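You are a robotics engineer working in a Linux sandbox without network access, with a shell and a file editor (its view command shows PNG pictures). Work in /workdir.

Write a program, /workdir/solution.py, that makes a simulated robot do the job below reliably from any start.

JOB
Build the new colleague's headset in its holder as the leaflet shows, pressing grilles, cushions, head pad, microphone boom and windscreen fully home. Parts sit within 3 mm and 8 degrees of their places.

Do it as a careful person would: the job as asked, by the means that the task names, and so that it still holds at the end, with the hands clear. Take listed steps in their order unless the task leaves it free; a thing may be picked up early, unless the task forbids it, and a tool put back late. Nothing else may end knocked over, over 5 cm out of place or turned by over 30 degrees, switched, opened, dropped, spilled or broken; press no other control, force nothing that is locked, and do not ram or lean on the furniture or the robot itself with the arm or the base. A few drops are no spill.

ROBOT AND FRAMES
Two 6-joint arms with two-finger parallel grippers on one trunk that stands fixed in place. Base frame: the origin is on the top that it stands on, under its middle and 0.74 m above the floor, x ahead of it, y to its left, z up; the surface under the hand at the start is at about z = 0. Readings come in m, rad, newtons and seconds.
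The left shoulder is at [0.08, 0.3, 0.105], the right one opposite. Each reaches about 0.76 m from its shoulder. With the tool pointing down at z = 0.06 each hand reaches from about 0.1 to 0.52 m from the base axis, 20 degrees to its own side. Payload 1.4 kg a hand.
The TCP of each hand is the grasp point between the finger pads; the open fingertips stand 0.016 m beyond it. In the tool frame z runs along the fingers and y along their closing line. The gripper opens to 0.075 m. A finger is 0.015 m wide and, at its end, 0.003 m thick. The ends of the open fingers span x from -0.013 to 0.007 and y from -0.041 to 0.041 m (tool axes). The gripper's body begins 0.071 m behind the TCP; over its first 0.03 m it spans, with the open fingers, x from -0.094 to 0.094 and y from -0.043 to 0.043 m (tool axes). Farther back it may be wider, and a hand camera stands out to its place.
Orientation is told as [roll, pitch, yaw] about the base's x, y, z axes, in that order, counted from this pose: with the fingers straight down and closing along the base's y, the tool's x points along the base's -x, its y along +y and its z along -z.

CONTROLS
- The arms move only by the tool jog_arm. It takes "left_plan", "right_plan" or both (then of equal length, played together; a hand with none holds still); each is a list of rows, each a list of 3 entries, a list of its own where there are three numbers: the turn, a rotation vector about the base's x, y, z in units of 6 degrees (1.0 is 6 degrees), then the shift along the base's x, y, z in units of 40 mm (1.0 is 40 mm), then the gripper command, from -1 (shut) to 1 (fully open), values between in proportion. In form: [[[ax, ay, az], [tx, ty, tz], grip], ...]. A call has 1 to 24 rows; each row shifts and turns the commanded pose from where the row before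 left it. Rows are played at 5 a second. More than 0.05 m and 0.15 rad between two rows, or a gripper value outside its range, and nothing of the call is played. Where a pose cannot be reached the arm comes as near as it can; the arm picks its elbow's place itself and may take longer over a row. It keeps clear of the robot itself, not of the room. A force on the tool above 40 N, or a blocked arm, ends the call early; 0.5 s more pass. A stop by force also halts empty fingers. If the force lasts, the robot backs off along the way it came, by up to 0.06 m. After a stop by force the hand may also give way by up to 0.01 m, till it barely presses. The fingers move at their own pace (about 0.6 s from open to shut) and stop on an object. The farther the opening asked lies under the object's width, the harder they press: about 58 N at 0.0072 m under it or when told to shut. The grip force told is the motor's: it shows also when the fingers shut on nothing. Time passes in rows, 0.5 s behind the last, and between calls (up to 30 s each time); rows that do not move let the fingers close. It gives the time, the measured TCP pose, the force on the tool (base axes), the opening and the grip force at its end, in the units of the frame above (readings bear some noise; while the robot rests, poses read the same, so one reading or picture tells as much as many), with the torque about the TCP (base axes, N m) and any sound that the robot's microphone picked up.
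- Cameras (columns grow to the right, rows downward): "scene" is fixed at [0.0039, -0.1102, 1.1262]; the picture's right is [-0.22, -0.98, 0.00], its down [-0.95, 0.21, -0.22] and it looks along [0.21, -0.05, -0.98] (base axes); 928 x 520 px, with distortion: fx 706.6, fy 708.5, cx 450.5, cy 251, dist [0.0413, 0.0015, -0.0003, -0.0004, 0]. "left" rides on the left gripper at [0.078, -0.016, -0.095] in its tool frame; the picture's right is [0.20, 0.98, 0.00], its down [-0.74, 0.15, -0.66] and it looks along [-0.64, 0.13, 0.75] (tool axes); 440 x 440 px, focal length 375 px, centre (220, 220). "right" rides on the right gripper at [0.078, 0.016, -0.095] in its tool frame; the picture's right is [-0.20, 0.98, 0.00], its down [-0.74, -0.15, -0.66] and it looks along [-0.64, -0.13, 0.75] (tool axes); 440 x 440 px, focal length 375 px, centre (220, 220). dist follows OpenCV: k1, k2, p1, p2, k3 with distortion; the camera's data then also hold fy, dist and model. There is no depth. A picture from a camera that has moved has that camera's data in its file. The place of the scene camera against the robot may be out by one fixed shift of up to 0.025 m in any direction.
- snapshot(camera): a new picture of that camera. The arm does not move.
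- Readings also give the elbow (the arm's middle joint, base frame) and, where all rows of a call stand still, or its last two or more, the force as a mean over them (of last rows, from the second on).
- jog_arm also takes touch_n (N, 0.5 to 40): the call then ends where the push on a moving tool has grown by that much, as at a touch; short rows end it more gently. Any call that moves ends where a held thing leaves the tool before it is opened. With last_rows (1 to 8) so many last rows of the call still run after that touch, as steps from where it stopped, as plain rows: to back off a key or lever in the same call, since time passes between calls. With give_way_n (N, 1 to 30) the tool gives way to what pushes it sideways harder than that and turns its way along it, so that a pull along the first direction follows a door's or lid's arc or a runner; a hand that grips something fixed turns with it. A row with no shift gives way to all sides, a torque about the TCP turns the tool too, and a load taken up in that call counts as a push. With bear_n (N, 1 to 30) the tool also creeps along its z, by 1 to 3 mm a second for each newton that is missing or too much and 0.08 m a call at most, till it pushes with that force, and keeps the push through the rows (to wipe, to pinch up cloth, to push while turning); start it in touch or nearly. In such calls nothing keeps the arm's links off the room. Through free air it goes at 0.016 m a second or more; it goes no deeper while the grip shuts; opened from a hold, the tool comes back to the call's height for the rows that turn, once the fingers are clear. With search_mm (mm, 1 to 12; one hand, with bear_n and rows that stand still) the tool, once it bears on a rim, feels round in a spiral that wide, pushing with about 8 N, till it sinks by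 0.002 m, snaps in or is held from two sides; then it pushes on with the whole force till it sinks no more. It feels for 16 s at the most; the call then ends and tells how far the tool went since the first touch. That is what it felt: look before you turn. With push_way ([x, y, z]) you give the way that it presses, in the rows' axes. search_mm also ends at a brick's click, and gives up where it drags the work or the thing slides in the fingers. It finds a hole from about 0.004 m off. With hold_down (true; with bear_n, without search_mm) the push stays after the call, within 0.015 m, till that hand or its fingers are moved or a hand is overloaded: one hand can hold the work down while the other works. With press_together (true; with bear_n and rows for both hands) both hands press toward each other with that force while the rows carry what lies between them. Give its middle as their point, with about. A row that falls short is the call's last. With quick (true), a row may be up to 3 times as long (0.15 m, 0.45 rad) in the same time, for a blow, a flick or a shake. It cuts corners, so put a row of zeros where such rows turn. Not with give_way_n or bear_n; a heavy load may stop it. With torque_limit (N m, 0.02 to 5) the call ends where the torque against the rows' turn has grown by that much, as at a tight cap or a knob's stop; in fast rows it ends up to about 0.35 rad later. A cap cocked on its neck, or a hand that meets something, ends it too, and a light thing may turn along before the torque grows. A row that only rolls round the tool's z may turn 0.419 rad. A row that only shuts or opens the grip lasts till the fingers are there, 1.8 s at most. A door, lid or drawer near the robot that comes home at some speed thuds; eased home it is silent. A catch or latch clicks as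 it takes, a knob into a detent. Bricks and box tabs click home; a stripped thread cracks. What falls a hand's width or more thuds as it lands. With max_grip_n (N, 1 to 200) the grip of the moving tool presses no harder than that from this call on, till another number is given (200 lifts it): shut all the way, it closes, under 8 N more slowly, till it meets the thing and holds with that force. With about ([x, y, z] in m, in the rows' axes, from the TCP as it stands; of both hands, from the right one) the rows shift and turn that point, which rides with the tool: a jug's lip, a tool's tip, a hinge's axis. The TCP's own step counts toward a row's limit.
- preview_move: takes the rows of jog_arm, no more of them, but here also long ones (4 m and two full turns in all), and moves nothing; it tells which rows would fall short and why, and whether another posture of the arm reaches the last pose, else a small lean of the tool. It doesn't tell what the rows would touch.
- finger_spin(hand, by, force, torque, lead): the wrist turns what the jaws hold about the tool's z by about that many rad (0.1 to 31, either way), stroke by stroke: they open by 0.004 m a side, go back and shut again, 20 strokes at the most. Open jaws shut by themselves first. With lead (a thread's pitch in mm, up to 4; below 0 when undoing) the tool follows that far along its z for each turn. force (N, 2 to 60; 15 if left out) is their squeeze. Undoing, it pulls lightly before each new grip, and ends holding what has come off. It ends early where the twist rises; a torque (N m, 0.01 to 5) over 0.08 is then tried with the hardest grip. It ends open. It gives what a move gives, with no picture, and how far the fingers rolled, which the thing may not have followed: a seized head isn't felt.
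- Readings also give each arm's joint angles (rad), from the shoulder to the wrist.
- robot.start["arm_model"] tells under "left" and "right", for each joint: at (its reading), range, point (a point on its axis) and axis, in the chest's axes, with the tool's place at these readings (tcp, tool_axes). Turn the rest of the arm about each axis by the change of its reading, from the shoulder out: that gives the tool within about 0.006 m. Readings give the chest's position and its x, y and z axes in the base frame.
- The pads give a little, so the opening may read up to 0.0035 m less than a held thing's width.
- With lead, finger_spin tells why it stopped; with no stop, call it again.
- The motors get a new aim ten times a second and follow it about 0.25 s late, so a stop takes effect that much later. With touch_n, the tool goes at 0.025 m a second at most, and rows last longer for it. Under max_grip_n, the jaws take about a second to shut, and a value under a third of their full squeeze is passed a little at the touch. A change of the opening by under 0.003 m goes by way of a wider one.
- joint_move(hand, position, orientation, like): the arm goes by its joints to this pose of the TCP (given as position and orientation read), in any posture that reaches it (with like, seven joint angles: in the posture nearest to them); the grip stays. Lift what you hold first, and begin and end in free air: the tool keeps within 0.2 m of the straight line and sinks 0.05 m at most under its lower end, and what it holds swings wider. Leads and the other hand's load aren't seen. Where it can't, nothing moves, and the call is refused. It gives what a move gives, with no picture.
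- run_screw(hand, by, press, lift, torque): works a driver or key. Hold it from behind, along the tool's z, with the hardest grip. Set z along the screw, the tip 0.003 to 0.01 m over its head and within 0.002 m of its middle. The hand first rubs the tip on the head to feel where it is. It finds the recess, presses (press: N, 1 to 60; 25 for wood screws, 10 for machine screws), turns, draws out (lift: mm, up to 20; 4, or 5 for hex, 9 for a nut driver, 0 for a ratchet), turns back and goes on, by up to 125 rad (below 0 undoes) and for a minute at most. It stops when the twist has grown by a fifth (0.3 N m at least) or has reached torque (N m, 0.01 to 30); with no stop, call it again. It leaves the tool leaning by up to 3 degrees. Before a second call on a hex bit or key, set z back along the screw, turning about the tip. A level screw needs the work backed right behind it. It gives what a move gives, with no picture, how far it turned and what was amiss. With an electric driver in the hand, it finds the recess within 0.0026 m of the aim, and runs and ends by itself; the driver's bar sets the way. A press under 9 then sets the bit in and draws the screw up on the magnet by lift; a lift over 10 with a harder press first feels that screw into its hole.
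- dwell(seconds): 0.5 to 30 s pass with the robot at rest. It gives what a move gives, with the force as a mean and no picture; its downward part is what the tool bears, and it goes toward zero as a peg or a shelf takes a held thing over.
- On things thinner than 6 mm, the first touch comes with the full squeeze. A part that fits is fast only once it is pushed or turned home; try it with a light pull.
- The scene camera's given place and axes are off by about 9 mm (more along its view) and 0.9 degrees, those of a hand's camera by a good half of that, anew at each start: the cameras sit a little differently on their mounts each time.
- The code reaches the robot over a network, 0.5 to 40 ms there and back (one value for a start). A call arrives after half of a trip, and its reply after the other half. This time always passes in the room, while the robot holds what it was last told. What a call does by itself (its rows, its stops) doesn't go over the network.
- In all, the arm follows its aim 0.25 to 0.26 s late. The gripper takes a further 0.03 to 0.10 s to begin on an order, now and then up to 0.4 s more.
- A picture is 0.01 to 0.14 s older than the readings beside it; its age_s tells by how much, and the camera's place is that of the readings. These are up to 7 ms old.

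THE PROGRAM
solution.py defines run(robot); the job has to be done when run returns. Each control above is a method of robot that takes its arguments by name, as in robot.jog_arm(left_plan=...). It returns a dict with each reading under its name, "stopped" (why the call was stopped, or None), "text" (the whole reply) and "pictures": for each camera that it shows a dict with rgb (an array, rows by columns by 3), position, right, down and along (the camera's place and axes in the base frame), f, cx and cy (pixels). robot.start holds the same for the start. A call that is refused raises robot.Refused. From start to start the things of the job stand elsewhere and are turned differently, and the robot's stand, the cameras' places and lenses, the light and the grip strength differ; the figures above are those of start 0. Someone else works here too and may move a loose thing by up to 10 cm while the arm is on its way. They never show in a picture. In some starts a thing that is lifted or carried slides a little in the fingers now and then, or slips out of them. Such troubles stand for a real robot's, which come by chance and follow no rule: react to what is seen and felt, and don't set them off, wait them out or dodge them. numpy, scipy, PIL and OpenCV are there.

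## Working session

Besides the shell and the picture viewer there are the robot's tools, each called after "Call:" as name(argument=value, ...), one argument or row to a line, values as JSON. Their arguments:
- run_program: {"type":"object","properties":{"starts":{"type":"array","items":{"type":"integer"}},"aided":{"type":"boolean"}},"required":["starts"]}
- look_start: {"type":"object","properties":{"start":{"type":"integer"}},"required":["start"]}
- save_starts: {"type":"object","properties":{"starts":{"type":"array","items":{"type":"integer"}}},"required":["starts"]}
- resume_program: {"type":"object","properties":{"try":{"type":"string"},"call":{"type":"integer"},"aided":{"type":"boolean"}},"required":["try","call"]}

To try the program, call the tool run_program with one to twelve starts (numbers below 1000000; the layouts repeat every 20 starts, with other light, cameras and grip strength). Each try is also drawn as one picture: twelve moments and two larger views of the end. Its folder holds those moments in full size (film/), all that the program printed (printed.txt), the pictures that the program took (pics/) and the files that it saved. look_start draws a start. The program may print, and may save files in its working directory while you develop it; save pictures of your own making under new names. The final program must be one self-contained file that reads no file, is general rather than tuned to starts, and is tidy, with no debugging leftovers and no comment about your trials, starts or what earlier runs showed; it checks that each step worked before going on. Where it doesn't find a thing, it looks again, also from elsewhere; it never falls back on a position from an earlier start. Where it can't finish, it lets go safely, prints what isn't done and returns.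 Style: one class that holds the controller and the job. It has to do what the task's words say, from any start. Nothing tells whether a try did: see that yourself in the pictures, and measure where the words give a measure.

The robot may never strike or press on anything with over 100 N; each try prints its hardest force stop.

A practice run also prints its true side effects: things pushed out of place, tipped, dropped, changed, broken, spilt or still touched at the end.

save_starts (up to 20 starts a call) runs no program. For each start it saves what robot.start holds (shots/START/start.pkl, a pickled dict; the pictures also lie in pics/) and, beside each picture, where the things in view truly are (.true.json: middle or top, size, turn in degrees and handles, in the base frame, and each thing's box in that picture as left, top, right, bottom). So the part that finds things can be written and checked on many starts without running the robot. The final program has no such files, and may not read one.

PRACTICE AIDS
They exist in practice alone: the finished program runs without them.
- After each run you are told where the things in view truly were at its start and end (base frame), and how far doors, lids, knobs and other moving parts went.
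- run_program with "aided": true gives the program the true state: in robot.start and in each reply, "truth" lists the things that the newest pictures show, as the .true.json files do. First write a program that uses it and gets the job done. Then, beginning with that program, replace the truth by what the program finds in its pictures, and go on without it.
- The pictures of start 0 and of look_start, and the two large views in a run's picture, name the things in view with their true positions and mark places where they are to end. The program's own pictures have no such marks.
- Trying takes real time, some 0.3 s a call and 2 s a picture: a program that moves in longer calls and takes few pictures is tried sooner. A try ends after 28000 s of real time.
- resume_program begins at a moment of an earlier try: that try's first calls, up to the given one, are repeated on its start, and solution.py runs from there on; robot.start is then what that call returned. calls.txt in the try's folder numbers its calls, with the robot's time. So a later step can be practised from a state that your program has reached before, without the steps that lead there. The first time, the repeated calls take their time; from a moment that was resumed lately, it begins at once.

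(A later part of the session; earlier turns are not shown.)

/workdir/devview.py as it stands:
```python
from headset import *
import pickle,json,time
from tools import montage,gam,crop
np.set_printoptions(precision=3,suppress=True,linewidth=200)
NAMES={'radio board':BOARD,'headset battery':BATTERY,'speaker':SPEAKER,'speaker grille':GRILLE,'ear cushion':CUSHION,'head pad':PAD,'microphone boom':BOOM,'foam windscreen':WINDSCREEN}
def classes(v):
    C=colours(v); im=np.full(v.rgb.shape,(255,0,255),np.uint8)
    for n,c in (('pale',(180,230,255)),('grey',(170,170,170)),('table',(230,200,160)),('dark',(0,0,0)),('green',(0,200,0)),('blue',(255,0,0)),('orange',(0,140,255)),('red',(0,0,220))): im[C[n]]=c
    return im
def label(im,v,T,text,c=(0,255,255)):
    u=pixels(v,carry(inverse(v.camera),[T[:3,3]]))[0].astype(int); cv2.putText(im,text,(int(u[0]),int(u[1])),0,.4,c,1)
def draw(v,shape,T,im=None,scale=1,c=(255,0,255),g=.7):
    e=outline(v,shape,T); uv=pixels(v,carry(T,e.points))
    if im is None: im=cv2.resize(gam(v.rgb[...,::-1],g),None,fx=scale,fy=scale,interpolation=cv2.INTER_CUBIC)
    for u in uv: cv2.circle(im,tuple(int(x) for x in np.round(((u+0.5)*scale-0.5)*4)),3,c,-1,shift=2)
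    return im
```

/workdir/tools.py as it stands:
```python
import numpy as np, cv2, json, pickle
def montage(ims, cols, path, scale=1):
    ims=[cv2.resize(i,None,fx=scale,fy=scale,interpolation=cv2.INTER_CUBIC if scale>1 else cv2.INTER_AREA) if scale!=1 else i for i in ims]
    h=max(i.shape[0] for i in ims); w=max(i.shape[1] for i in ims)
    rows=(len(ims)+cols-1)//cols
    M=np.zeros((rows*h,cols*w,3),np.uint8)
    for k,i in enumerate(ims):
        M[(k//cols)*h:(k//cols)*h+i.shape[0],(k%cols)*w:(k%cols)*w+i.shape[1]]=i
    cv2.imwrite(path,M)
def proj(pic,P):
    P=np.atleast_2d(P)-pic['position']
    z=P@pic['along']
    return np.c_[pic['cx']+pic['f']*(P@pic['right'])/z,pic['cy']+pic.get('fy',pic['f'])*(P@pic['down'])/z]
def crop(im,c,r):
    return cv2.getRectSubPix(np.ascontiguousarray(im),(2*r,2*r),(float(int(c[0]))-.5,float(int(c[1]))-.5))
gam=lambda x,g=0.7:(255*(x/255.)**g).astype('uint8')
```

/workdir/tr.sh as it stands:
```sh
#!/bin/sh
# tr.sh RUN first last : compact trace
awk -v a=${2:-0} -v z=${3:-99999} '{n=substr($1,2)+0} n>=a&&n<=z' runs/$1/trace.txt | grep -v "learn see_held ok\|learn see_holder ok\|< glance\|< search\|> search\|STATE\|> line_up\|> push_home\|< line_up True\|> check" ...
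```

```bash
cd /workdir && cat src/6_handling.py src/7_building.py
```

```text
    # ------------------------------------------------------------ finding parts

    def glance(self, point, span):
        """Surveys the table around a point with the nearer hand that can."""
        for arm in sorted(self.arms, key=lambda arm: np.linalg.norm(arm.model.point[0] - point)):
            self.prepare(arm)
            arm.grip = OPEN
            view = self.look_at(arm, point, span)
            if view is not None:
                return self.survey(view, arm)

    def prepare(self, arm):
        if not arm.calibrated and not self.calibrate(arm):
            raise RuntimeError(f"the {arm.name} hand's camera doesn't find the holder")

    def find(self, kind):
        """The loose parts of a kind. Follows the hints first, then searches the table."""
        for _ in range(60):
            known = sorted((p for p in self.loose if p.kind is kind), key=lambda p: -p.score)
            if any(p.sure for p in known):
                return [p for p in known if p.sure]
            if known:
                self.glance(known[0].pose[:3, 3], 0.2)
                self.loose = [p for p in self.loose if p.sure or p.kind is not kind or distance(p.pose, known[0].pose) > 0.03]
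            else:
                self.search()
        raise RuntimeError(f"no {kind.name} was found")

    def search(self):
        """Looks at the largest stretch of table that no hand has seen yet."""
        unseen = ~self.searched & (self.radii(TABLE).min(0) < 0.78) & (TABLE[:, 0] > -0.05) & (gaps(self.solids(), TABLE) > 0.01)
        share = cv2.blur((unseen * np.where(self.bare, 0.3, 1)).reshape(TABLE_GRID), (41, 41)).ravel() * unseen
        point = TABLE[share.argmax()]
        self.searched |= np.linalg.norm(TABLE - point, axis=1) < 0.05
        self.glance(point, 0.27)

    def miss(self, kind, point):
        """Notes that a part lies somewhere around this point."""
        self.searched &= np.linalg.norm(TABLE - point * (1, 1, 0), axis=1) > 0.15
        self.loose.append(Record(kind=kind, pose=flat(*point[:2], 0, kind.rest), score=1.0, sure=False))

    # ------------------------------------------------------------ planning

    def radii(self, points):
        """How far points lie from each arm's foot."""
        return np.array([np.linalg.norm(points[..., :2] - arm.model.point[0, :2], axis=-1) for arm in self.arms])

    def reach(self, arm, kind, T, opening, solids, back=0.04 * UP, grips=None):
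        """By grip and spin: the cost of having the fingers at a part that stands at T, and a step back from it."""
        tools = T @ kind.spins @ (kind.grips if grips is None else grips)[:, None]
        lean = 1 + tools[..., 2, 2]
        return (self.rate(arm, tools, opening, solids) + self.rate(arm, shifted(tools, back), opening, solids)
                + 4 * lean + 0.05 * self.effort(arm, tools))

    def reach_seat(self, arm, step, grips=None):
        H = self.holder()
        back = -H[:3, :3] @ step.way * (step.stroke + 0.015)
        return (self.reach(arm, step.kind, H @ step.seat, step.kind.ajar, self.solids(frame=False), back, grips)
                + 2 * np.linalg.norm(arm.model.point[0] - (H @ step.seat)[:3, 3]))

    def takes(self, kind, T, solids):
        """By arm and grip: the cost of taking a part that stands at T."""
        return np.array([self.reach(arm, kind, T, kind.wide, solids).min(1) for arm in self.arms])

    def cheapest(self, cost, part, place=None):
        arm, grip = np.unravel_index(cost.argmin(), cost.shape)
        return Record(cost=cost.min(), arm=self.arms[arm], grip=part.kind.grips[grip], part=part, place=place)

    def plan(self, part, onward):
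        """The cheapest way to take a part: for its seat at once, or to set it down in a handier place first.
        onward: by arm and grip, the cost of bringing it to its seat."""
        solids = self.solids(part)
        take = self.takes(part.kind, part.pose, solids)
        plans = [self.cheapest(take + onward, part)]
        if plans[0].cost > onward.min() + 1 and np.isfinite(take).any():
            for T in self.free_places(part.kind, self.arms[onward.min(1).argmin()], solids):
                there = self.takes(part.kind, T, solids)
                plans.append(self.cheapest(take + there + (there + onward).min() + 0.3, part, T))
        return min(plans, key=lambda plan: plan.cost)

    def free_places(self, kind, arm, solids):
        """Poses on the bare table for a part, the handiest for this arm first."""
        size = int((kind.size[0] / 2 + 0.02) / CELL) * 2 + 1
        bare = cv2.blur(self.bare.reshape(TABLE_GRID).astype(float), (size, size))[::6, ::6].ravel()
        cells = TABLE.reshape(*TABLE_GRID, 3)[::6, ::6].reshape(-1, 3)
        room, radii = gaps(solids, cells) - kind.size[0] / 2, self.radii(cells)
        cost = (abs(radii[int(arm.side > 0)] - 0.3) + abs(np.minimum(radii[int(arm.side < 0)], 0.5) - 0.3)
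                + 3 * np.maximum(0.06 - room, 0) + 0.5 * (1 - bare))
        order = [i for i in cost.argsort() if bare[i] > 0.8 and room[i] > 0.02][:12]
        return flat(*cells[order, :2].T[..., None], np.radians([0] if kind.round else ANY_TURN[::3]), kind.rest).reshape(-1, 4, 4)

    def rakes(self, part, angle):
        """Poses of the shut hand that draw a part in this direction: with the fingertips behind it, or on its top."""
        size = part.kind.size
        edge = size[0] / 2 if part.kind.round else abs(spun(2, angle - heading(part.pose))[:2, 0]) @ size[:2] / 2
        behind = np.c_[-edge - 0.008 - np.tan(np.maximum(RAKE_TILTS, 0)) * (size[2] - 0.004), 0 * RAKE_TILTS, 0.004 + 0 * RAKE_TILTS]
        tips = np.array([behind, 0 * behind + (-0.3 * edge, 0, size[2])])
        hands = spun(1, RAKE_TILTS) @ spun(2, np.radians([[90], [-90]])) @ DOWN @ pose(-TIPS)
        return (flat(*part.pose[:2, 3], angle) @ pose(tips[:, None]) @ hands).reshape(2, -1, 4, 4)

    def plan_drag(self, part):
        """The cheapest way to slide a part over the table to where there is more room and an easier reach."""
        solids, plans = self.solids(part), []
        for angle in np.radians(np.arange(0, 360, 15)):
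            path = part.pose[:3, 3] + np.outer(np.linspace(0, 0.16, 17), spun(2, angle)[:3, 0])
            room = gaps(solids, path) - part.kind.size[0] / 2
            blocked = np.maximum.accumulate(room < min(room[0] - 0.002, 0.008)) | (np.arange(len(path)) < 3)
            cost = np.where(blocked, np.inf, 8 * np.maximum(abs(self.radii(path).min(0) - 0.31) - 0.1, 0)
                            + 25 * np.maximum(0.06 - room, 0) + 0.02 * np.arange(len(path)))
            way, tools = path[cost.argmin()] - path[0], self.rakes(part, angle)
            for arm in self.arms if np.isfinite(cost.min()) else ():
                total = cost.min() + [[0], [0.5]] + (1 + tools[..., 2, 2]) + sum(
                    self.rate(arm, shifted(tools, offset), 0, solids) for offset in (0.04 * UP, 0, way / 2, way)) / 3
                on_top, best = np.unravel_index(total.argmin(), total.shape)
                plans.append(Record(cost=total.min(), arm=arm, tool=tools[on_top, best], way=way, force=3.0 * on_top))
        return min(plans, key=lambda plan: plan.cost + self.random.uniform(0, 0.1), default=Record(cost=np.inf))

    # ------------------------------------------------------------ handling parts

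    def see_part(self, arm, kind):
        """Corrects the estimate by the part that lies before the fingers."""
        return self.learn(self.look(arm), kind.shape, lambda x: inverse(self.camera(arm, x)) @ self.part(x), 0.4)

    def see_held(self, arm, view):
        """Corrects the estimate by the part in the fingers, and blanks it out of the view."""
        def seen_as(x):
            return inverse(self.eye(arm, x)) @ self.part(x)

        self.loosen(PART, spread((0.0002, 0.00005, 0.0002), (0.003, 0.01, 0.005)))
        seen = self.learn(view, arm.held.shape, seen_as, 0.4)
        if not seen:
            self.loosen(PART, spread((0.003, 0.0003, 0.003), (0.03, 0.12, 0.03)))
            seen = self.learn(view, arm.held.shape, seen_as, 0.3, shifted(seen_as(self.x), AROUND), 8)
        view.hidden = view.hidden | grown(paint(view, arm.held.shape, seen_as(self.x)), 3)
        return seen

    def hover(self, arm, part, T, opening):
        """Goes to T and looks whether a part still lies where it was seen. If so, that is now the part at hand."""
        arm.grip = opening
        if not self.travel(arm, T):
            return False
        self.loose = [p for p in self.loose if p.kind is not part.kind or distance(p.pose, part.pose) > 0.015]
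        self.survey(self.look(arm), arm)
        near = [p for p in self.loose if p.kind is part.kind and p.sure and distance(p.pose, part.pose) < 0.015]
        if not near:
            self.miss(part.kind, part.pose[:3, 3])
            return False
        self.part_anchor = near[0].pose
        self.forget(PART, spread((0.005, 0.005, 0.0002), (0.002, 0.002, 0.1)))
        return True

    def strike_off(self, kind):
        """Takes the part at hand off the list of loose parts."""
        self.loose = [p for p in self.loose if p.kind is not kind or distance(p.pose, self.part()) > 0.02]

    def drag(self, part):
        """Slides a part that can't be taken where it lies."""
        kind, plan = part.kind, self.plan_drag(part)
        if not np.isfinite(plan.cost):
            raise RuntimeError(f"the {kind.name} lies out of reach")
        arm, over = plan.arm, (kind.size[2] + 0.012 - carry(plan.tool, [TIPS])[0, 2]) * UP
        self.prepare(arm)
        middle = (part.pose[:3, 3] - carry(plan.tool, [TIPS])[0]) * (0.5, 0.5, 0)
        if self.hover(arm, part, shifted(plan.tool, middle + over + 0.015 * UP), 0) and self.see_part(arm, kind):
            start = shifted(plan.tool, (self.part() - part.pose)[:3, 3])
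            self.steer(arm, shifted(start, over))
            for share in np.linspace(0, 1, 2 + int(np.linalg.norm(plan.way) / 0.02)):
                self.press(arm, shifted(start, share * plan.way), TIPS, -plan.force * UP)
            self.relax(arm)
            self.steer(arm, shifted(start, plan.way + over + 0.02 * UP))
            self.strike_off(kind)
            self.miss(kind, self.part()[:3, 3] + plan.way)

    def pick(self, arm, part, grip):
        """Takes a loose part with this grip. False if it isn't where it was seen, or wasn't caught."""
        kind = part.kind
        self.prepare(arm)
        spin = kind.spins[self.reach(arm, kind, part.pose, kind.wide, self.solids(part), grips=grip[None]).argmin()]
        if not self.hover(arm, part, shifted(part.pose @ spin @ grip, (kind.size[2] + 0.03) * UP), kind.wide):
            return False
        turns = np.linalg.norm(step_between(self.part() @ kind.spins @ grip, self.tool(arm))[:, 3:], axis=1)
        return turns.min() < 0.25 and self.grasp(arm, kind, kind.spins[turns.argmin()] @ grip)

    def grasp(self, arm, kind, grip):
        """Comes down on the part at hand, guided by the camera, shuts the fingers and lifts it."""
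        for height in (kind.size[2] + 0.01, 0.003):
            self.steer(arm, shifted(self.part() @ grip, height * UP))
            if not self.see_part(arm, kind):
                self.steer(arm, shifted(self.tool(arm), 0.04 * UP))
                return False
        self.steer(arm, self.part() @ grip)
        for _ in range(3):
            if self.trim(arm, self.part() @ grip, PADS, -UP, 0.002, 0.0012):
                break
        slip = step_between(inverse(grip), inverse(self.tool(arm)) @ self.part())
        self.set_grip(arm, 0, max_grip_n=30)
        self.strike_off(kind)
        if not self.holds(arm, kind):
            self.miss(kind, self.part()[:3, 3])
            self.let_go(arm, kind.wide)
            return False
        arm.held, self.part_anchor = kind, nudge(inverse(grip), slip * (1, 0, 1, kind.round, 1, kind.round))
        self.forget(PART, spread((0.001, 0.0005, 0.0007), (0.015, 0.03, 0.03)))
        self.steer(arm, shifted(self.tool(arm), 0.04 * UP))
        return self.see_held(arm, self.look(arm))

    def let_go(self, arm, opening):
        """Opens the fingers and draws them up."""
        arm.held = None
        self.set_grip(arm, opening)
        self.steer(arm, shifted(self.tool(arm), 0.04 * UP))

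    def put_down(self, arm, places):
        """Sets the held part down on the table, at the first of these places that it gets to."""
        kind = arm.held
        for T in places:
            cost = self.reach(arm, kind, T, kind.wide, self.solids(), grips=inverse(self.part())[None])[0]
            T = T @ kind.spins[cost.argmin()]
            if np.isfinite(cost.min()) and self.travel(arm, shifted(T @ inverse(self.part()), 0.035 * UP)):
                self.see_held(arm, self.look(arm))
                self.steer(arm, shifted(T @ inverse(self.part()), 0.004 * UP))
                self.press(arm, T @ inverse(self.part()), self.part()[:3, 3], -2 * UP)
                self.relax(arm)
                self.loose.append(Record(kind=kind, pose=flat(*(self.tool(arm) @ self.part())[:2, 3], heading(T), kind.rest),
                                         score=1.0, sure=True))
                return self.let_go(arm, kind.wide)
        raise RuntimeError(f"the {kind.name} can't be set down")

    def empty_hands(self):
        for arm in self.arms:
            if arm.held is not None:
                self.put_down(arm, self.free_places(arm.held, arm, self.solids()))

    def follow_drop(self, arm):
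        """Draws a hand up from where its part left it, and notes where to look for that."""
        kind, arm.held, point = arm.held, None, (self.tool(arm) @ self.part())[:3, 3]
        self.steer(arm, shifted(self.tool(arm), 0.04 * UP))
        self.miss(kind, point)

    def fetch(self, step, noise):
        """Does the next thing that it takes to get a step's part into a hand. Gives the arm once that is done."""
        onward = np.array([self.reach_seat(arm, step).min(1) for arm in self.arms])
        onward += self.random.uniform(0, noise, onward.shape)
        plan = min((self.plan(part, onward) for part in self.find(step.kind)), key=lambda plan: plan.cost)
        if not np.isfinite(plan.cost):
            self.drag(plan.part)
        elif self.pick(plan.arm, plan.part, plan.grip):
            if plan.place is None:
                return plan.arm
            self.put_down(plan.arm, [plan.place, *self.free_places(step.kind, plan.arm, self.solids())])

    # ------------------------------------------------------------ building

    def see_work(self, arm):
        """Looks at the held part and at the headset in one picture."""
        view = self.look(arm)
        return self.see_held(arm, view) and self.see_holder(arm, view)

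    def aim_at(self, step, seat, back):
        """The tool's pose with the held part this far before its seat."""
        return self.holder() @ shifted(seat, -step.way * back) @ inverse(self.part())

    def short_of(self, arm, step):
        """How far the held part still has to go."""
        return (step.seat - inverse(self.holder()) @ self.tool(arm) @ self.part())[:3, 3] @ step.way

    def line_up(self, arm, step, seat):
        """Brings the held part's nose just before its seat's mouth."""
        way = self.holder()[:3, :3] @ step.way
        self.steer(arm, self.aim_at(step, seat, step.stroke + 0.003))
        for tolerance in (0.0007, 0.0008, 0.0009, 0.001, 0.0012, 0.0014):
            if not self.see_work(arm):
                return False
            if self.trim(arm, self.aim_at(step, seat, step.stroke + 0.002), carry(self.part(), [step.kind.nose])[0], way, tolerance, 0.002):
                break
        return True

    def push_home(self, arm, step, seat):
        """Pushes the held part in, harder each time it sticks, till it snaps or, if it only rests there, is down."""
        way, force, self.snapped = self.holder()[:3, :3] @ step.way, 0, False
        while True:
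            short = self.short_of(arm, step)
            if force > (step.force if short < step.stroke - 0.002 else step.force / 2):
                return False
            self.press(arm, self.aim_at(step, seat, max(short - 0.008, -0.002)), carry(self.part(), [step.kind.nose])[0], way * force)
            if self.snapped:
                return True
            self.loosen(HOLDER, spread((0.0003, 0.0003, 0), (0, 0, 0.003)))
            self.see_work(arm)
            if not step.snaps and self.short_of(arm, step) < 0.0013:
                return True
            force += 3 * (short - self.short_of(arm, step) < 0.003)

    def mount(self, arm, step):
        """Puts the held part into its seat and lets go. False if it didn't get there."""
        kind = step.kind
        cost = self.reach_seat(arm, step, inverse(self.part())[None])[0]
        seat = step.seat @ kind.spins[cost.argmin()]
        if not (np.isfinite(cost.min()) and self.travel(arm, self.aim_at(step, seat, step.stroke + 0.018))):
            return False
        for _ in range(5):
            home = self.see_work(arm) and self.line_up(arm, step, seat) and self.push_home(arm, step, seat)
            self.relax(arm)
            if home:
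                self.let_go(arm, kind.ajar)
                self.loosen(HOLDER, spread((0.0005, 0.0005, 0), (0, 0, 0.005)))
                return self.check(arm, step, seat)
            self.steer(arm, self.aim_at(step, seat, step.stroke + 0.012), 0.005)
        return False

    def check(self, arm, step, seat):
        """Looks whether the part that was let go sits in its seat."""
        self.mounted.append(step)
        self.see_holder(arm, self.look(arm))
        self.mounted.pop()
        return True

    def carry_out(self, step):
        for attempt in range(20):
            try:
                self.empty_hands()
                arm = self.fetch(step, 0.03 * attempt)
                if arm is not None and self.mount(arm, step):
                    return self.mounted.append(step)
            except InterruptedError as drop:
                self.follow_drop(*drop.args)
        raise RuntimeError(f"the {step.kind.name} doesn't get into its place")

    def build(self):
        try:
            self.get_bearings()
            for step in STEPS:
                self.carry_out(step)
        except (RuntimeError, self.robot.Refused) as trouble:
            print(f"Stopped: {trouble}. Not mounted:", ", ".join(s.kind.name for s in STEPS[len(self.mounted):]))
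        try:
            self.empty_hands()
            for arm in self.arms:
                self.park(arm)
        except (RuntimeError, InterruptedError, self.robot.Refused) as trouble:
            print(f"The hands aren't clear: {trouble}")
```

```bash
cd /workdir; cat collect.py show.py prev.py feas.py; ls runs; df -h . | tail -1
```

```text
"""python3 collect.py RUN...: replays tries and stores every fit (view, shape kind, expected pose, doubt, fitted pose) in RUN/fits.pkl"""
import sys,io,os,importlib.util
from devrun import *
import headset as H
def collect(folder):
    R=Replay(folder); out=io.StringIO(); T=traced(H,R,out); items=[]
    def hook(s,view,shape,f,ok,name):
        kind=[k.name for k in H.KINDS if k.shape is shape]
        v=H.Record(**{**vars(view),'rgb':view.rgb.astype(np.uint8),'colours':None})
        items.append(dict(call=len(R.calls),name=name,kind=kind[0] if kind else None,view=v,pose=f.pose,guess=T.last['a'][2],doubt=T.last['a'][3],support=f.support,ok=ok,mounted=len(s.mounted)))
    T.hook=staticmethod(hook)
    spec=importlib.util.spec_from_file_location('sol',folder+'/solution.py'); m=importlib.util.module_from_spec(spec); spec.loader.exec_module(m)
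    os.chdir('/tmp'); R.pics={k:'/workdir/'+v for k,v in R.pics.items()}; so=sys.stdout; sys.stdout=io.StringIO()
    try: m.job(T(R))
    except (SystemExit,RuntimeError): pass
    finally: sys.stdout=so; os.chdir('/workdir')
    pickle.dump(items,open(folder+'/fits.pkl','wb')); print(folder,len(items))
for f in sys.argv[1:]: collect(f)
"""python3 show.py RUN call[:name] ...: draws the stored fits (last one of that name at that call)."""
from devview import *
import sys,os
def shape_of(i):
    if i['kind']: return next(k.shape for k in KINDS if k.name==i['kind'])
    b=HeadsetBuilder.__new__(HeadsetBuilder); b.mounted=STEPS[:i['mounted']]; return b.assembly()
def tile(v,shape,T,text,ok=True,size=330):
    e=outline(v,shape,T); uv=pixels(v,carry(T,e.points)) if len(e.points) else np.array([[0,0],[440,440]])
    r=int(min(220,max(45,np.ptp(uv,axis=0).max()/2+15))); k=size/(2*r)
    im=crop(draw(v,shape,T,scale=k),np.clip((uv.min(0)+uv.max(0))/2,r,440-r)*k,size//2)[::-1,::-1].copy(); cv2.putText(im,text,(2,12),0,.45,(0,255,0) if ok else (0,0,255),1); return im
def load(run):
    items=pickle.load(open(f'runs/{run}/fits.pkl','rb'))
    for i in items: i['view'].rgb=i['view'].rgb.astype(np.float32); i['run']=run
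    return items
if __name__=='__main__':
    ims=[]
    if os.path.exists('v/a.png'): os.remove('v/a.png')
    for a in sys.argv[1:]:
        if 'start' in a: items=load(a); continue
        c,_,n=a.partition(':'); m=[i for i in items if i['call']>=int(c) and i['name'].endswith(n) and i['name']!='see_fingers']; i=[j for j in m if j['call']==m[0]['call']][-1]
        ims.append(tile(i['view'],shape_of(i),i['pose'],'%d %s %.2f'%(i['call'],i['name'],i['support']),i['ok']))
    montage(ims,min(4,len(ims)),'v/a.png')
from devview import *
import re,collections
st=pickle.load(open('shots/0/start.pkl','rb')); b=HeadsetBuilder(Record(start=st)); data=pickle.load(open('runs/028_start0/prev.pkl','rb'))
def parts(arm,q):
    s=forward(arm.model,q); fing,body=hand_balls(arm.side,OPEN); hand=np.r_[fing,body]; L,LR=link_balls(s.points)
    C=np.r_[carry(s.tool,hand[:,:3]),L[5:]]; R=np.r_[hand[:,3],LR[5:]]; nm=['f']*len(fing)+['b%d'%j for j in range(len(body))]+['l%d'%j for j in range(5,len(L))]
    g=gaps(b.solids()[:2],C)-R; own=np.linalg.norm(C[:len(hand),None]-L[:6],axis=-1)-R[:len(hand),None]-LR[:6]; a,z=np.unravel_index(own.argmin(),own.shape)
    oc,orr=b.other(arm).parked; ap=np.linalg.norm(C[:,None]-oc,axis=-1)-R[:,None]-orr
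    return Record(C=C,R=R,nm=nm,trunk=g.min(),tn=nm[g.argmin()],tc=C[g.argmin()],own=own.min(),on='%s-%d'%(nm[a],z),apart=ap.min())
rows=[]
for name,qs,text in data:
    arm=b.arms[name=='right']; m=re.search(r'\(row (\d+): ([^;]*)',text)
    rows.append((arm,qs,int(m[1]) if m else None,m[2] if m else 'ok'))
if __name__=='__main__':
    print(collections.Counter(r[3] for r in rows))
    G=collections.defaultdict(list)
    for arm,qs,k,why in rows:
        if k is None or k<7: continue
        p=parts(arm,qs[k])
        if 'other' in why: G['apart'].append(p.apart)
        elif 'body' in why:
            G['trunk '+p.tn+(' low' if p.tc[2]<.17 else ' high') if p.trunk<p.own else 'own '+p.on].append(min(p.trunk,p.own))
    for k,v in sorted(G.items()): print(k,len(v),(np.percentile(v,[0,50,90,100])*1000).round(0))
    ok=[parts(arm,qs[-1 if k is None else k-1]) for arm,qs,k,why in rows if k is None or k>7]
    print('ok mins',[(np.percentile([getattr(p,n) for p in ok],[0,2,10])*1000).round(0) for n in ('trunk','own','apart')])
from devview import *
import glob
def setup(n):
    st=pickle.load(open(f'shots/{n}/start.pkl','rb')); b=HeadsetBuilder(Record(start=st))
    tr={}; L=None
    for c in ('scene','left','right'):
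        j=json.load(open(f'shots/{n}/pics/000_{c}.true.json')); j=j if isinstance(j,list) else j.get('things',j)
        for t in j: tr[(t['name'],tuple(t['centre']))]=t
    for t in tr.values():
        x,y,z=t['centre']; yaw=t['yaw']*DEG
        if t['name']=='headset frame': b.holder_anchor=flat(x,y,yaw+np.pi/2)@pose((-.055,0,0))
        elif t['name']=='leaflet': L=flat(x,y,yaw+np.pi/2)@pose((-.085,0,0))
        elif t['name'] in NAMES:
            k=NAMES[t['name']]; b.loose.append(Record(kind=k,pose=flat(x,y,yaw+np.pi/2*k.lying,k.rest),score=1,sure=True))
    if b.holder_anchor is None or L is None: print('skip',n,[k[0] for k in tr]); return
    b.leaflet=inverse(b.holder_anchor)@L
    return b
if __name__=='__main__':
  for n in range(11,20):
    b=setup(n)
    if b is None: continue
    line_=[]; loose=b.loose
    for i,s in enumerate(STEPS):
        b.mounted=STEPS[:i]; b.loose=[p for p in loose if p.kind in b.wanted()]
        on=np.array([b.reach_seat(a,s).min(1) for a in b.arms])
        pl=[b.plan(p,on) for p in loose if p.kind is s.kind]
        tk=[b.plan(p,np.zeros_like(on)).cost for p in loose if p.kind is s.kind]
        for p,t in zip([p for p in loose if p.kind is s.kind],tk):
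            if i not in (3,5,7) and not np.isfinite(t): print('     ',n,s.kind.name,p.pose[:2,3],'r %.2f'%min(np.linalg.norm(p.pose[:2,3]-a.model.point[0,:2]) for a in b.arms),'yaw %.0f'%(heading(p.pose)/DEG),'gap %.3f'%(gaps(b.solids(p),p.pose[None,:3,3])[0]),'inH',(inverse(b.holder())@p.pose)[:2,3])
        if i in (3,5,7): line_.append('%.1f'%on.min()); continue
        line_.append('%s %s%.1f:'%(s.kind.name.split()[-1][:3],'LR'[on.min(1).argmin()],on.min())+','.join('%.1f'%p.cost if np.isfinite(p.cost) else 'f' if np.isfinite(t) else 'D' for p,t in zip(pl,tk)))
    if n>10: print(n,'%3.0f'%(heading(b.holder())/DEG),' '.join(line_))
002_start1
003_start0
004_start0
005_start0
006_start1
006_start4
007_start14
008_start0
008_start11
008_start18
009_start0
010_start0
010_start1
011_start0
012_start0
013_start0
013_start14
014_start0
015_start0
016_start0
017_start0
018_start0
019_start0
020_start0
021_start0
022_start0
023_start0
024_start0
025_start0
025_start1
025_start2
026_start0
027_start0
027_start17
027_start4
027_start5
027_start6
027_start9
028_start0
/dev/vda        252G  3.8G   78G   5% /
```

```bash
cd /workdir && ./tr.sh 027_start4 640 900 | head -90; cat devview.py
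```

```text
[640] learn see_held NO sup 0.31 n 121 surp 0 [-0. 0.1 0.1 2.1 0.9 -0.2]
[640] learn see_holder NO sup 0.50 n 223 surp 0 [ 0.2 0.6 0.5 -0.7 1. -1.6]
[640] work True [-15.8 -1. -0.6 13. 15.8 -2.4] w 10.2
[642] learn see_held NO sup 0.31 n 123 surp 0 [ 0. -0. -0. 2.4 0.8 -0.3]
[642] work True [-15. 0.3 -1. 20.5 17.7 7.6] w 10.2
[644] learn see_held NO sup 0.31 n 122 surp 0 [-0. 0. 0.1 -1.5 -0.3 -0.4]
[644] work True [-14.6 -0.1 -0.2 16.9 19.4 7.4] w 10.2
[646] learn see_held NO sup 0.29 n 123 surp 0 [ 0. -0.1 0.1 -0.9 -0.4 -0.2]
[646] learn see_held NO sup 0.30 n 121 surp 0 [ 0. -0. 0.2 13. 4.2 -0.1]
[646] work False [-15.8 -2.1 0.1 14.3 11.4 3.5] w 10.2
[646] < line_up False
[649] learn see_held NO sup 0.31 n 122 surp 0 [ 0. -0.1 0.1 4.1 0.1 0.8]
[649] work True [-23.3 1. -0.2 2.4 5.1 3.4] w 10.2
[651] learn see_held NO sup 0.30 n 121 surp 0 [-0. 0.1 0.2 2.2 1.2 -0.8]
[651] work True [-15.2 -3.3 0.3 -8.9 -2.4 2.5] w 10.2
[653] learn see_held NO sup 0.31 n 121 surp 0 [ 0. -0.1 0.1 -3.2 -1.5 0.3]
[653] work True [-15.4 0.9 -0.6 8.3 -8.3 0.8] w 10.2
[655] learn see_held NO sup 0.30 n 121 surp 0 [ 0. -0. -0. 1.6 0.7 -0. ]
[655] learn see_held NO sup 0.30 n 121 surp 0 [ 0. -0.1 -0. 4.5 1.9 -0.2]
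[655] work False [-14.8 -0.8 -0.9 2.5 -10.8 0. ] w 10.2
[655] < line_up False
[658] learn see_held NO sup 0.31 n 121 surp 0 [ 0. -0.1 0.1 -1.1 -1.1 0.6]
[658] learn see_holder NO sup 0.47 n 221 surp 2 [-0.9 -1.2 -1.4 0.6 -3.4 2.8]
[658] work True [-25. 0.4 -2. 7.5 -0.5 1.3] w 10.2
[660] learn see_held NO sup 0.30 n 121 surp 0 [ 0. -0. 0.1 0. 0.4 -0.6]
[660] learn see_held NO sup 0.30 n 121 surp 0 [ 0. 0. 0. 3.7 2.3 -0.8]
[660] work False [-17.8 -0.9 1.7 0.6 1. -0.5] w 10.2
[660] < line_up False
[663] learn see_held NO sup 0.32 n 123 surp 0 [ 0. -0. -0.1 -4.9 -1.8 -0.1]
[663] work True [-25.3 1.1 -0.1 3.5 -2.7 -2.5] w 10.2
[665] learn see_held NO sup 0.29 n 123 surp 0 [ 0. -0. 0.2 -0.2 -0.6 -0. ]
[665] learn see_held NO sup 0.27 n 122 surp 0 [-0. 0.2 0.5 7.6 -5.2 1.4]
[665] work False [-16.4 -1.2 2.8 -11.3 -0.2 -2.6] w 10.2
[665] < line_up False
[668] learn see_held NO sup 0.31 n 121 surp 0 [-0. -0. 0.4 3. 0.9 -0.3]
[668] learn see_held NO sup 0.30 n 125 surp 1 [ 0.5 -0.5 1.6 -29.4 -20.7 23.9]
[668] work False [-25. 2.6 0.3 7.9 3.8 0.9] w 10.2
[670] < mount False
[670] > put_down left
[672] learn see_held NO sup 0.35 n 122 surp 1 [ 0.6 -0.3 1.4 -12.4 -23.5 8.7]
[674] press 2 F [2. 1. 4.4] 
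[677] < put_down None
[677] > pick right microphone boom
[685] learn see_part ok sup 0.70 n 186 surp 0 [-0.3 0.1 -0.6 -0.1 -1.4 -1.2]
[687] learn see_part ok sup 0.65 n 199 surp 1 [-0.1 -1.1 -1.1 0.3 -3. 2.6]
[694] < pick True
[694] > mount right microphone boom
[696] work True [-31.9 -1.8 -2.5 5.2 -0.2 -10.6] w 10.2
[698] work True [-16.5 -1.8 -2.7 -9.3 -1. 0.5] w 10.2
[700] work True [-14.9 -0.7 -0.4 0.5 -3.1 6.6] w 10.2
[701] press 0 F [-1.8 0.6 2.9] 
[702] work True [-11.8 0.1 -0.6 -3.1 17. 6.9] w 10.2
[703] press 0 F [-2.8 0.1 2.8] 
[704] work True [-10.4 -0. 0. -0.2 26.5 9.8] w 10.2
[705] press 3 F [-5. 0.3 0. ] 
[706] work True [-7.4 0.2 -0.1 3.9 24. 5. ] w 10.2
[707] press 6 F [-8.9 -0.5 0.8] 
[708] work True [-5.7 -0. -0.4 2.6 19.6 8.6] w 10.2
[709] press 9 F [-12.2 -1.4 0.7] snap
[709] < push_home True
[713] < check True
[713] < mount True
[713] < carry_out None
[713] > carry_out windscreen
[713] > pick right windscreen
[719] learn see_part ok sup 0.56 n 98 surp 0 [ 0.6 -0.5 -0.4 -0.3 3. -2.7]
[721] learn see_part ok sup 0.48 n 112 surp 1 [ 0.4 -0.9 -0.6 0.2 1.8 -2.1]
[725] < pick True
[725] > mount right windscreen
[730] learn see_holder NO sup 0.11 n 113 surp 0 [-1.4 0.4 0.1 -0.6 -2. -3. ]
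[730] learn see_holder NO sup 0.34 n 118 surp 4 [-3.5 1.4 1.3 -0.9 -7. -5.2]
[730] work False [-36.2 -2.6 -3.5 -12.3 3.4 -6.6] w 20.8
[733] learn see_holder NO sup 0.09 n 111 surp 0 [-0.6 -0.1 -0.1 1.2 -2.7 0.2]
[733] work True [-31. -3.9 -0.7 -0.2 4.6 12. ] w 20.8
[735] learn see_holder NO sup 0.40 n 112 surp 0 [-0.5 0.3 0.2 -0.1 -1.2 -0.9]
[735] work True [-23.2 -0.6 -2.4 -5.2 6.3 14.6] w 20.8
[737] learn see_holder NO sup 0.45 n 109 surp 0 [ 0.1 0.2 0.1 -0.3 0.1 -0.2]
[737] work True [-23.3 1.9 0.4 2.9 3.1 14.6] w 20.8
[739] learn see_holder NO sup 0.40 n 116 surp 0 [ 0.4 -0.1 -0.6 1.2 -1.9 1.2]
[739] work True [-23.8 -4.2 -2.5 -23.7 7. 14.2] w 20.8
[741] learn see_holder NO sup 0.42 n 116 surp 0 [ 0.1 0. -0.3 0.9 -1.7 0.7]
[741] work True [-22.9 -2.1 -2.5 -21.9 1.7 7.7] w 20.8
[743] learn see_holder NO sup 0.43 n 111 surp 0 [ 0.1 0.2 0. -0.4 0.2 -0.4]
[743] work True [-22.6 -0.7 -1.2 -13.9 1.9 -0. ] w 20.8
[745] learn see_holder NO sup 0.45 n 111 surp 0 [ 0.1 0.1 -0.1 0.4 -1.1 0.2]
[745] work True [-21.7 -1.7 -0.7 -15.8 -3.4 2.5] w 20.8
[747] press 0 F [-0.1 0.2 0.9] 
[748] learn see_held NO sup 0.31 n 76 surp 0 [-0. -0.1 -0.3 -0.9 -0.2 0.5]
[748] learn see_holder NO sup 0.46 n 109 surp 0 [ 0.1 -0.1 -0.5 1.3 -2.3 1. ]
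[748] work True [-15.9 -0.9 -0.1 0.6 26.4 20.5] w 20.8
from headset import *
import pickle,json,time
from tools import montage,gam,crop
np.set_printoptions(precision=3,suppress=True,linewidth=200)
NAMES={'radio board':BOARD,'headset battery':BATTERY,'speaker':SPEAKER,'speaker grille':GRILLE,'ear cushion':CUSHION,'head pad':PAD,'microphone boom':BOOM,'foam windscreen':WINDSCREEN}
def classes(v):
    C=colours(v); im=np.full(v.rgb.shape,(255,0,255),np.uint8)
    for n,c in (('pale',(180,230,255)),('grey',(170,170,170)),('table',(230,200,160)),('dark',(0,0,0)),('green',(0,200,0)),('blue',(255,0,0)),('orange',(0,140,255)),('red',(0,0,220))): im[C[n]]=c
    return im
def label(im,v,T,text,c=(0,255,255)):
    u=pixels(v,carry(inverse(v.camera),[T[:3,3]]))[0].astype(int); cv2.putText(im,text,(int(u[0]),int(u[1])),0,.4,c,1)
def draw(v,shape,T,im=None,scale=1,c=(255,0,255),g=.7):
    e=outline(v,shape,T); uv=pixels(v,carry(T,e.points))
    if im is None: im=cv2.resize(gam(v.rgb[...,::-1],g),None,fx=scale,fy=scale,interpolation=cv2.INTER_CUBIC)
    for u in uv: cv2.circle(im,tuple(int(x) for x in np.round(((u+0.5)*scale-0.5)*4)),3,c,-1,shift=2)
    return im
```

```bash
cd /workdir && ./tr.sh 027_start4 748 900 | grep -v "learn" | head -70; python3 show.py 027_start4 640:held 640:holder 700:held 700:holder 730:holder 745:held 745:holder 748:held 750:holder 760:holder 880:held 880:holder
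```

```text
[748] work True [-15.9 -0.9 -0.1 0.6 26.4 20.5] w 20.8
[749] press 0 F [-3.2 -0.5 0.6] 
[750] work True [-14. 0.4 -2. -5. 25.6 14. ] w 20.8
[751] press 3 F [-5.5 0.5 -0.1] 
[752] work True [-12.7 -0.6 -0.8 -1.9 18. 14.6] w 20.8
[753] press 6 F [-8.4 -0.7 -0.4] 
[754] work True [-11.3 0.5 -2.5 -7.7 1.6 -6.3] w 20.8
[755] press 9 F [-11.4 -0.6 -0.7] 
[756] work True [ -8.2 -1.8 -0.4 -8.3 -59.4 -47.9] w 20.8
[757] press 9 F [-7.2 0.4 0.6] 
[758] work False [ 1.7 -7. -3.8 -25.8 15.7 3.1] w 20.8
[759] press 9 F [-7.6 -0.8 -0.2] 
[760] work True [ 5.9 -1.3 0.8 -9.4 -7.5 -31.7] w 20.8
[761] press 9 F [-7.2 -0.8 0.5] 
[762] work True [ 8.2 -2.4 3. 0.7 -20.4 -13.7] w 20.8
[763] press 12 F [-9.2 -1.6 1.4] 
[764] work True [ 11.6 -0.6 -0. -16.1 -38.5 -40.5] w 20.8
[765] press 12 F [-11.3 -0.3 0.3] 
[766] work True [ 12.6 -1.7 1.5 -11.7 -39.6 -32.5] w 20.8
[767] press 15 F [-12.6 -0.1 0.6] 
[768] work True [ 13.5 -2.1 2. -9.2 -43.7 -29. ] w 20.8
[769] press 18 F [-17.3 -1.3 0.9] 
[770] work True [ 14.3 -2.1 2.1 -10.5 -40.6 -40.2] w 20.8
[771] press 21 F [-17.3 -1. 0.8] 
[772] work True [ 14.9 -2.3 2.4 -10.2 -45.5 -38.1] w 20.8
[772] < push_home False
[775] work True [-35.2 -4. -0.7 2.5 -13.9 -3.3] w 20.8
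[777] work True [-23.7 0.8 -1.4 1.6 68.5 62.5] w 20.8
[779] work True [-20.8 -1.3 0.7 -8.2 41.2 34.8] w 20.8
[781] work True [-21.9 -0.9 -1.4 -26.3 24.6 24.1] w 20.8
[783] work True [-20.3 1.4 -0.1 -18.2 13.8 11.2] w 20.8
[785] work True [-22. -0.6 -0.2 -26.2 11.1 9.8] w 20.8
[787] work True [-20.7 -3.9 -3. -20.7 7. 0.1] w 20.8
[789] press 0 F [-1.4 -0.7 -0.2] 
[790] work True [-14.7 -0.4 -0. 5.5 -76.1 -44.5] w 20.8
[791] press 0 F [-2.8 -0.5 -0.3] 
[792] work True [-11.2 -1.3 -0.2 -1. 23.5 2.7] w 20.8
[793] press 0 F [-3.8 -1. 0.2] 
[794] work True [-10.4 -1. -1.2 1.4 26.4 15.3] w 20.8
[795] press 3 F [-5.2 -0.7 -0.9] 
[796] work True [-8.5 -1.5 -0.8 -1.7 32.1 18.3] w 20.8
[797] press 6 F [-4.1 -1.2 0.5] 
[798] work True [ 5.1 -0.9 1.6 0.1 -11.1 -11.2] w 20.8
[799] press 6 F [-5.6 -2.1 1.6] 
[800] work True [ 6.4 -0.6 0.7 -0.2 -14.6 -11.8] w 20.8
[801] press 9 F [-7.8 -1.7 2.4] 
[802] work True [ 8.1 -0.3 0.8 -4. -21.7 -14.6] w 20.8
[803] press 12 F [-9.9 -1.3 0.6] 
[804] work True [ 9.7 -1.9 2.8 3.7 -37.5 -10.1] w 20.8
[805] press 15 F [-12.3 -1.6 1.2] 
[806] work True [ 13. -0.7 0.3 -10.1 -33.7 -31.1] w 20.8
[807] press 15 F [-12.6 -0.5 1. ] 
[808] work True [ 13.1 -1.3 2.1 -6.4 -41.6 -26.2] w 20.8
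[809] press 18 F [-14.9 -1.3 0.6] 
[810] work True [ 13.6 -1.8 3.4 -2.3 -53.5 -23.9] w 20.8
[811] press 21 F [-18.6 -2.2 1.6] 
[812] work True [ 14.9 -0.7 0.3 -12.7 -45.2 -38.6] w 20.8
[812] < push_home False
[815] work True [-28.5 -2.8 -0.9 -2.1 -15.2 -3.2] w 20.8
[817] work True [-24.7 -0.5 -1.2 -4.8 50.9 49. ] w 20.8
[819] work True [-21.8 2.2 3.6 3.7 28.8 30. ] w 20.8
[821] work True [-20.5 0.6 -0.8 -23. 13.1 13.3] w 20.8
[823] work True [-21.7 0.3 -0.9 -29.4 12.5 0.9] w 20.8
[825] work True [-20.4 -0. -1.6 -16.7 10.4 -2.9] w 20.8
[827] work True [-21.2 3. 0.8 -6.3 9. -2.4] w 20.8
[829] press 0 F [-0.9 -0.8 -1.3] 
[830] work True [-14.7 -0.9 -0.8 4.1 -6.9 -6.4] w 20.8
[831] press 0 F [-0.7 -0.3 -0.3] 
[832] work True [-11.7 -1.5 -0.5 -5.6 17.4 8.2] w 20.8
[833] press 0 F [-2.7 -0.5 -1.3] 
```

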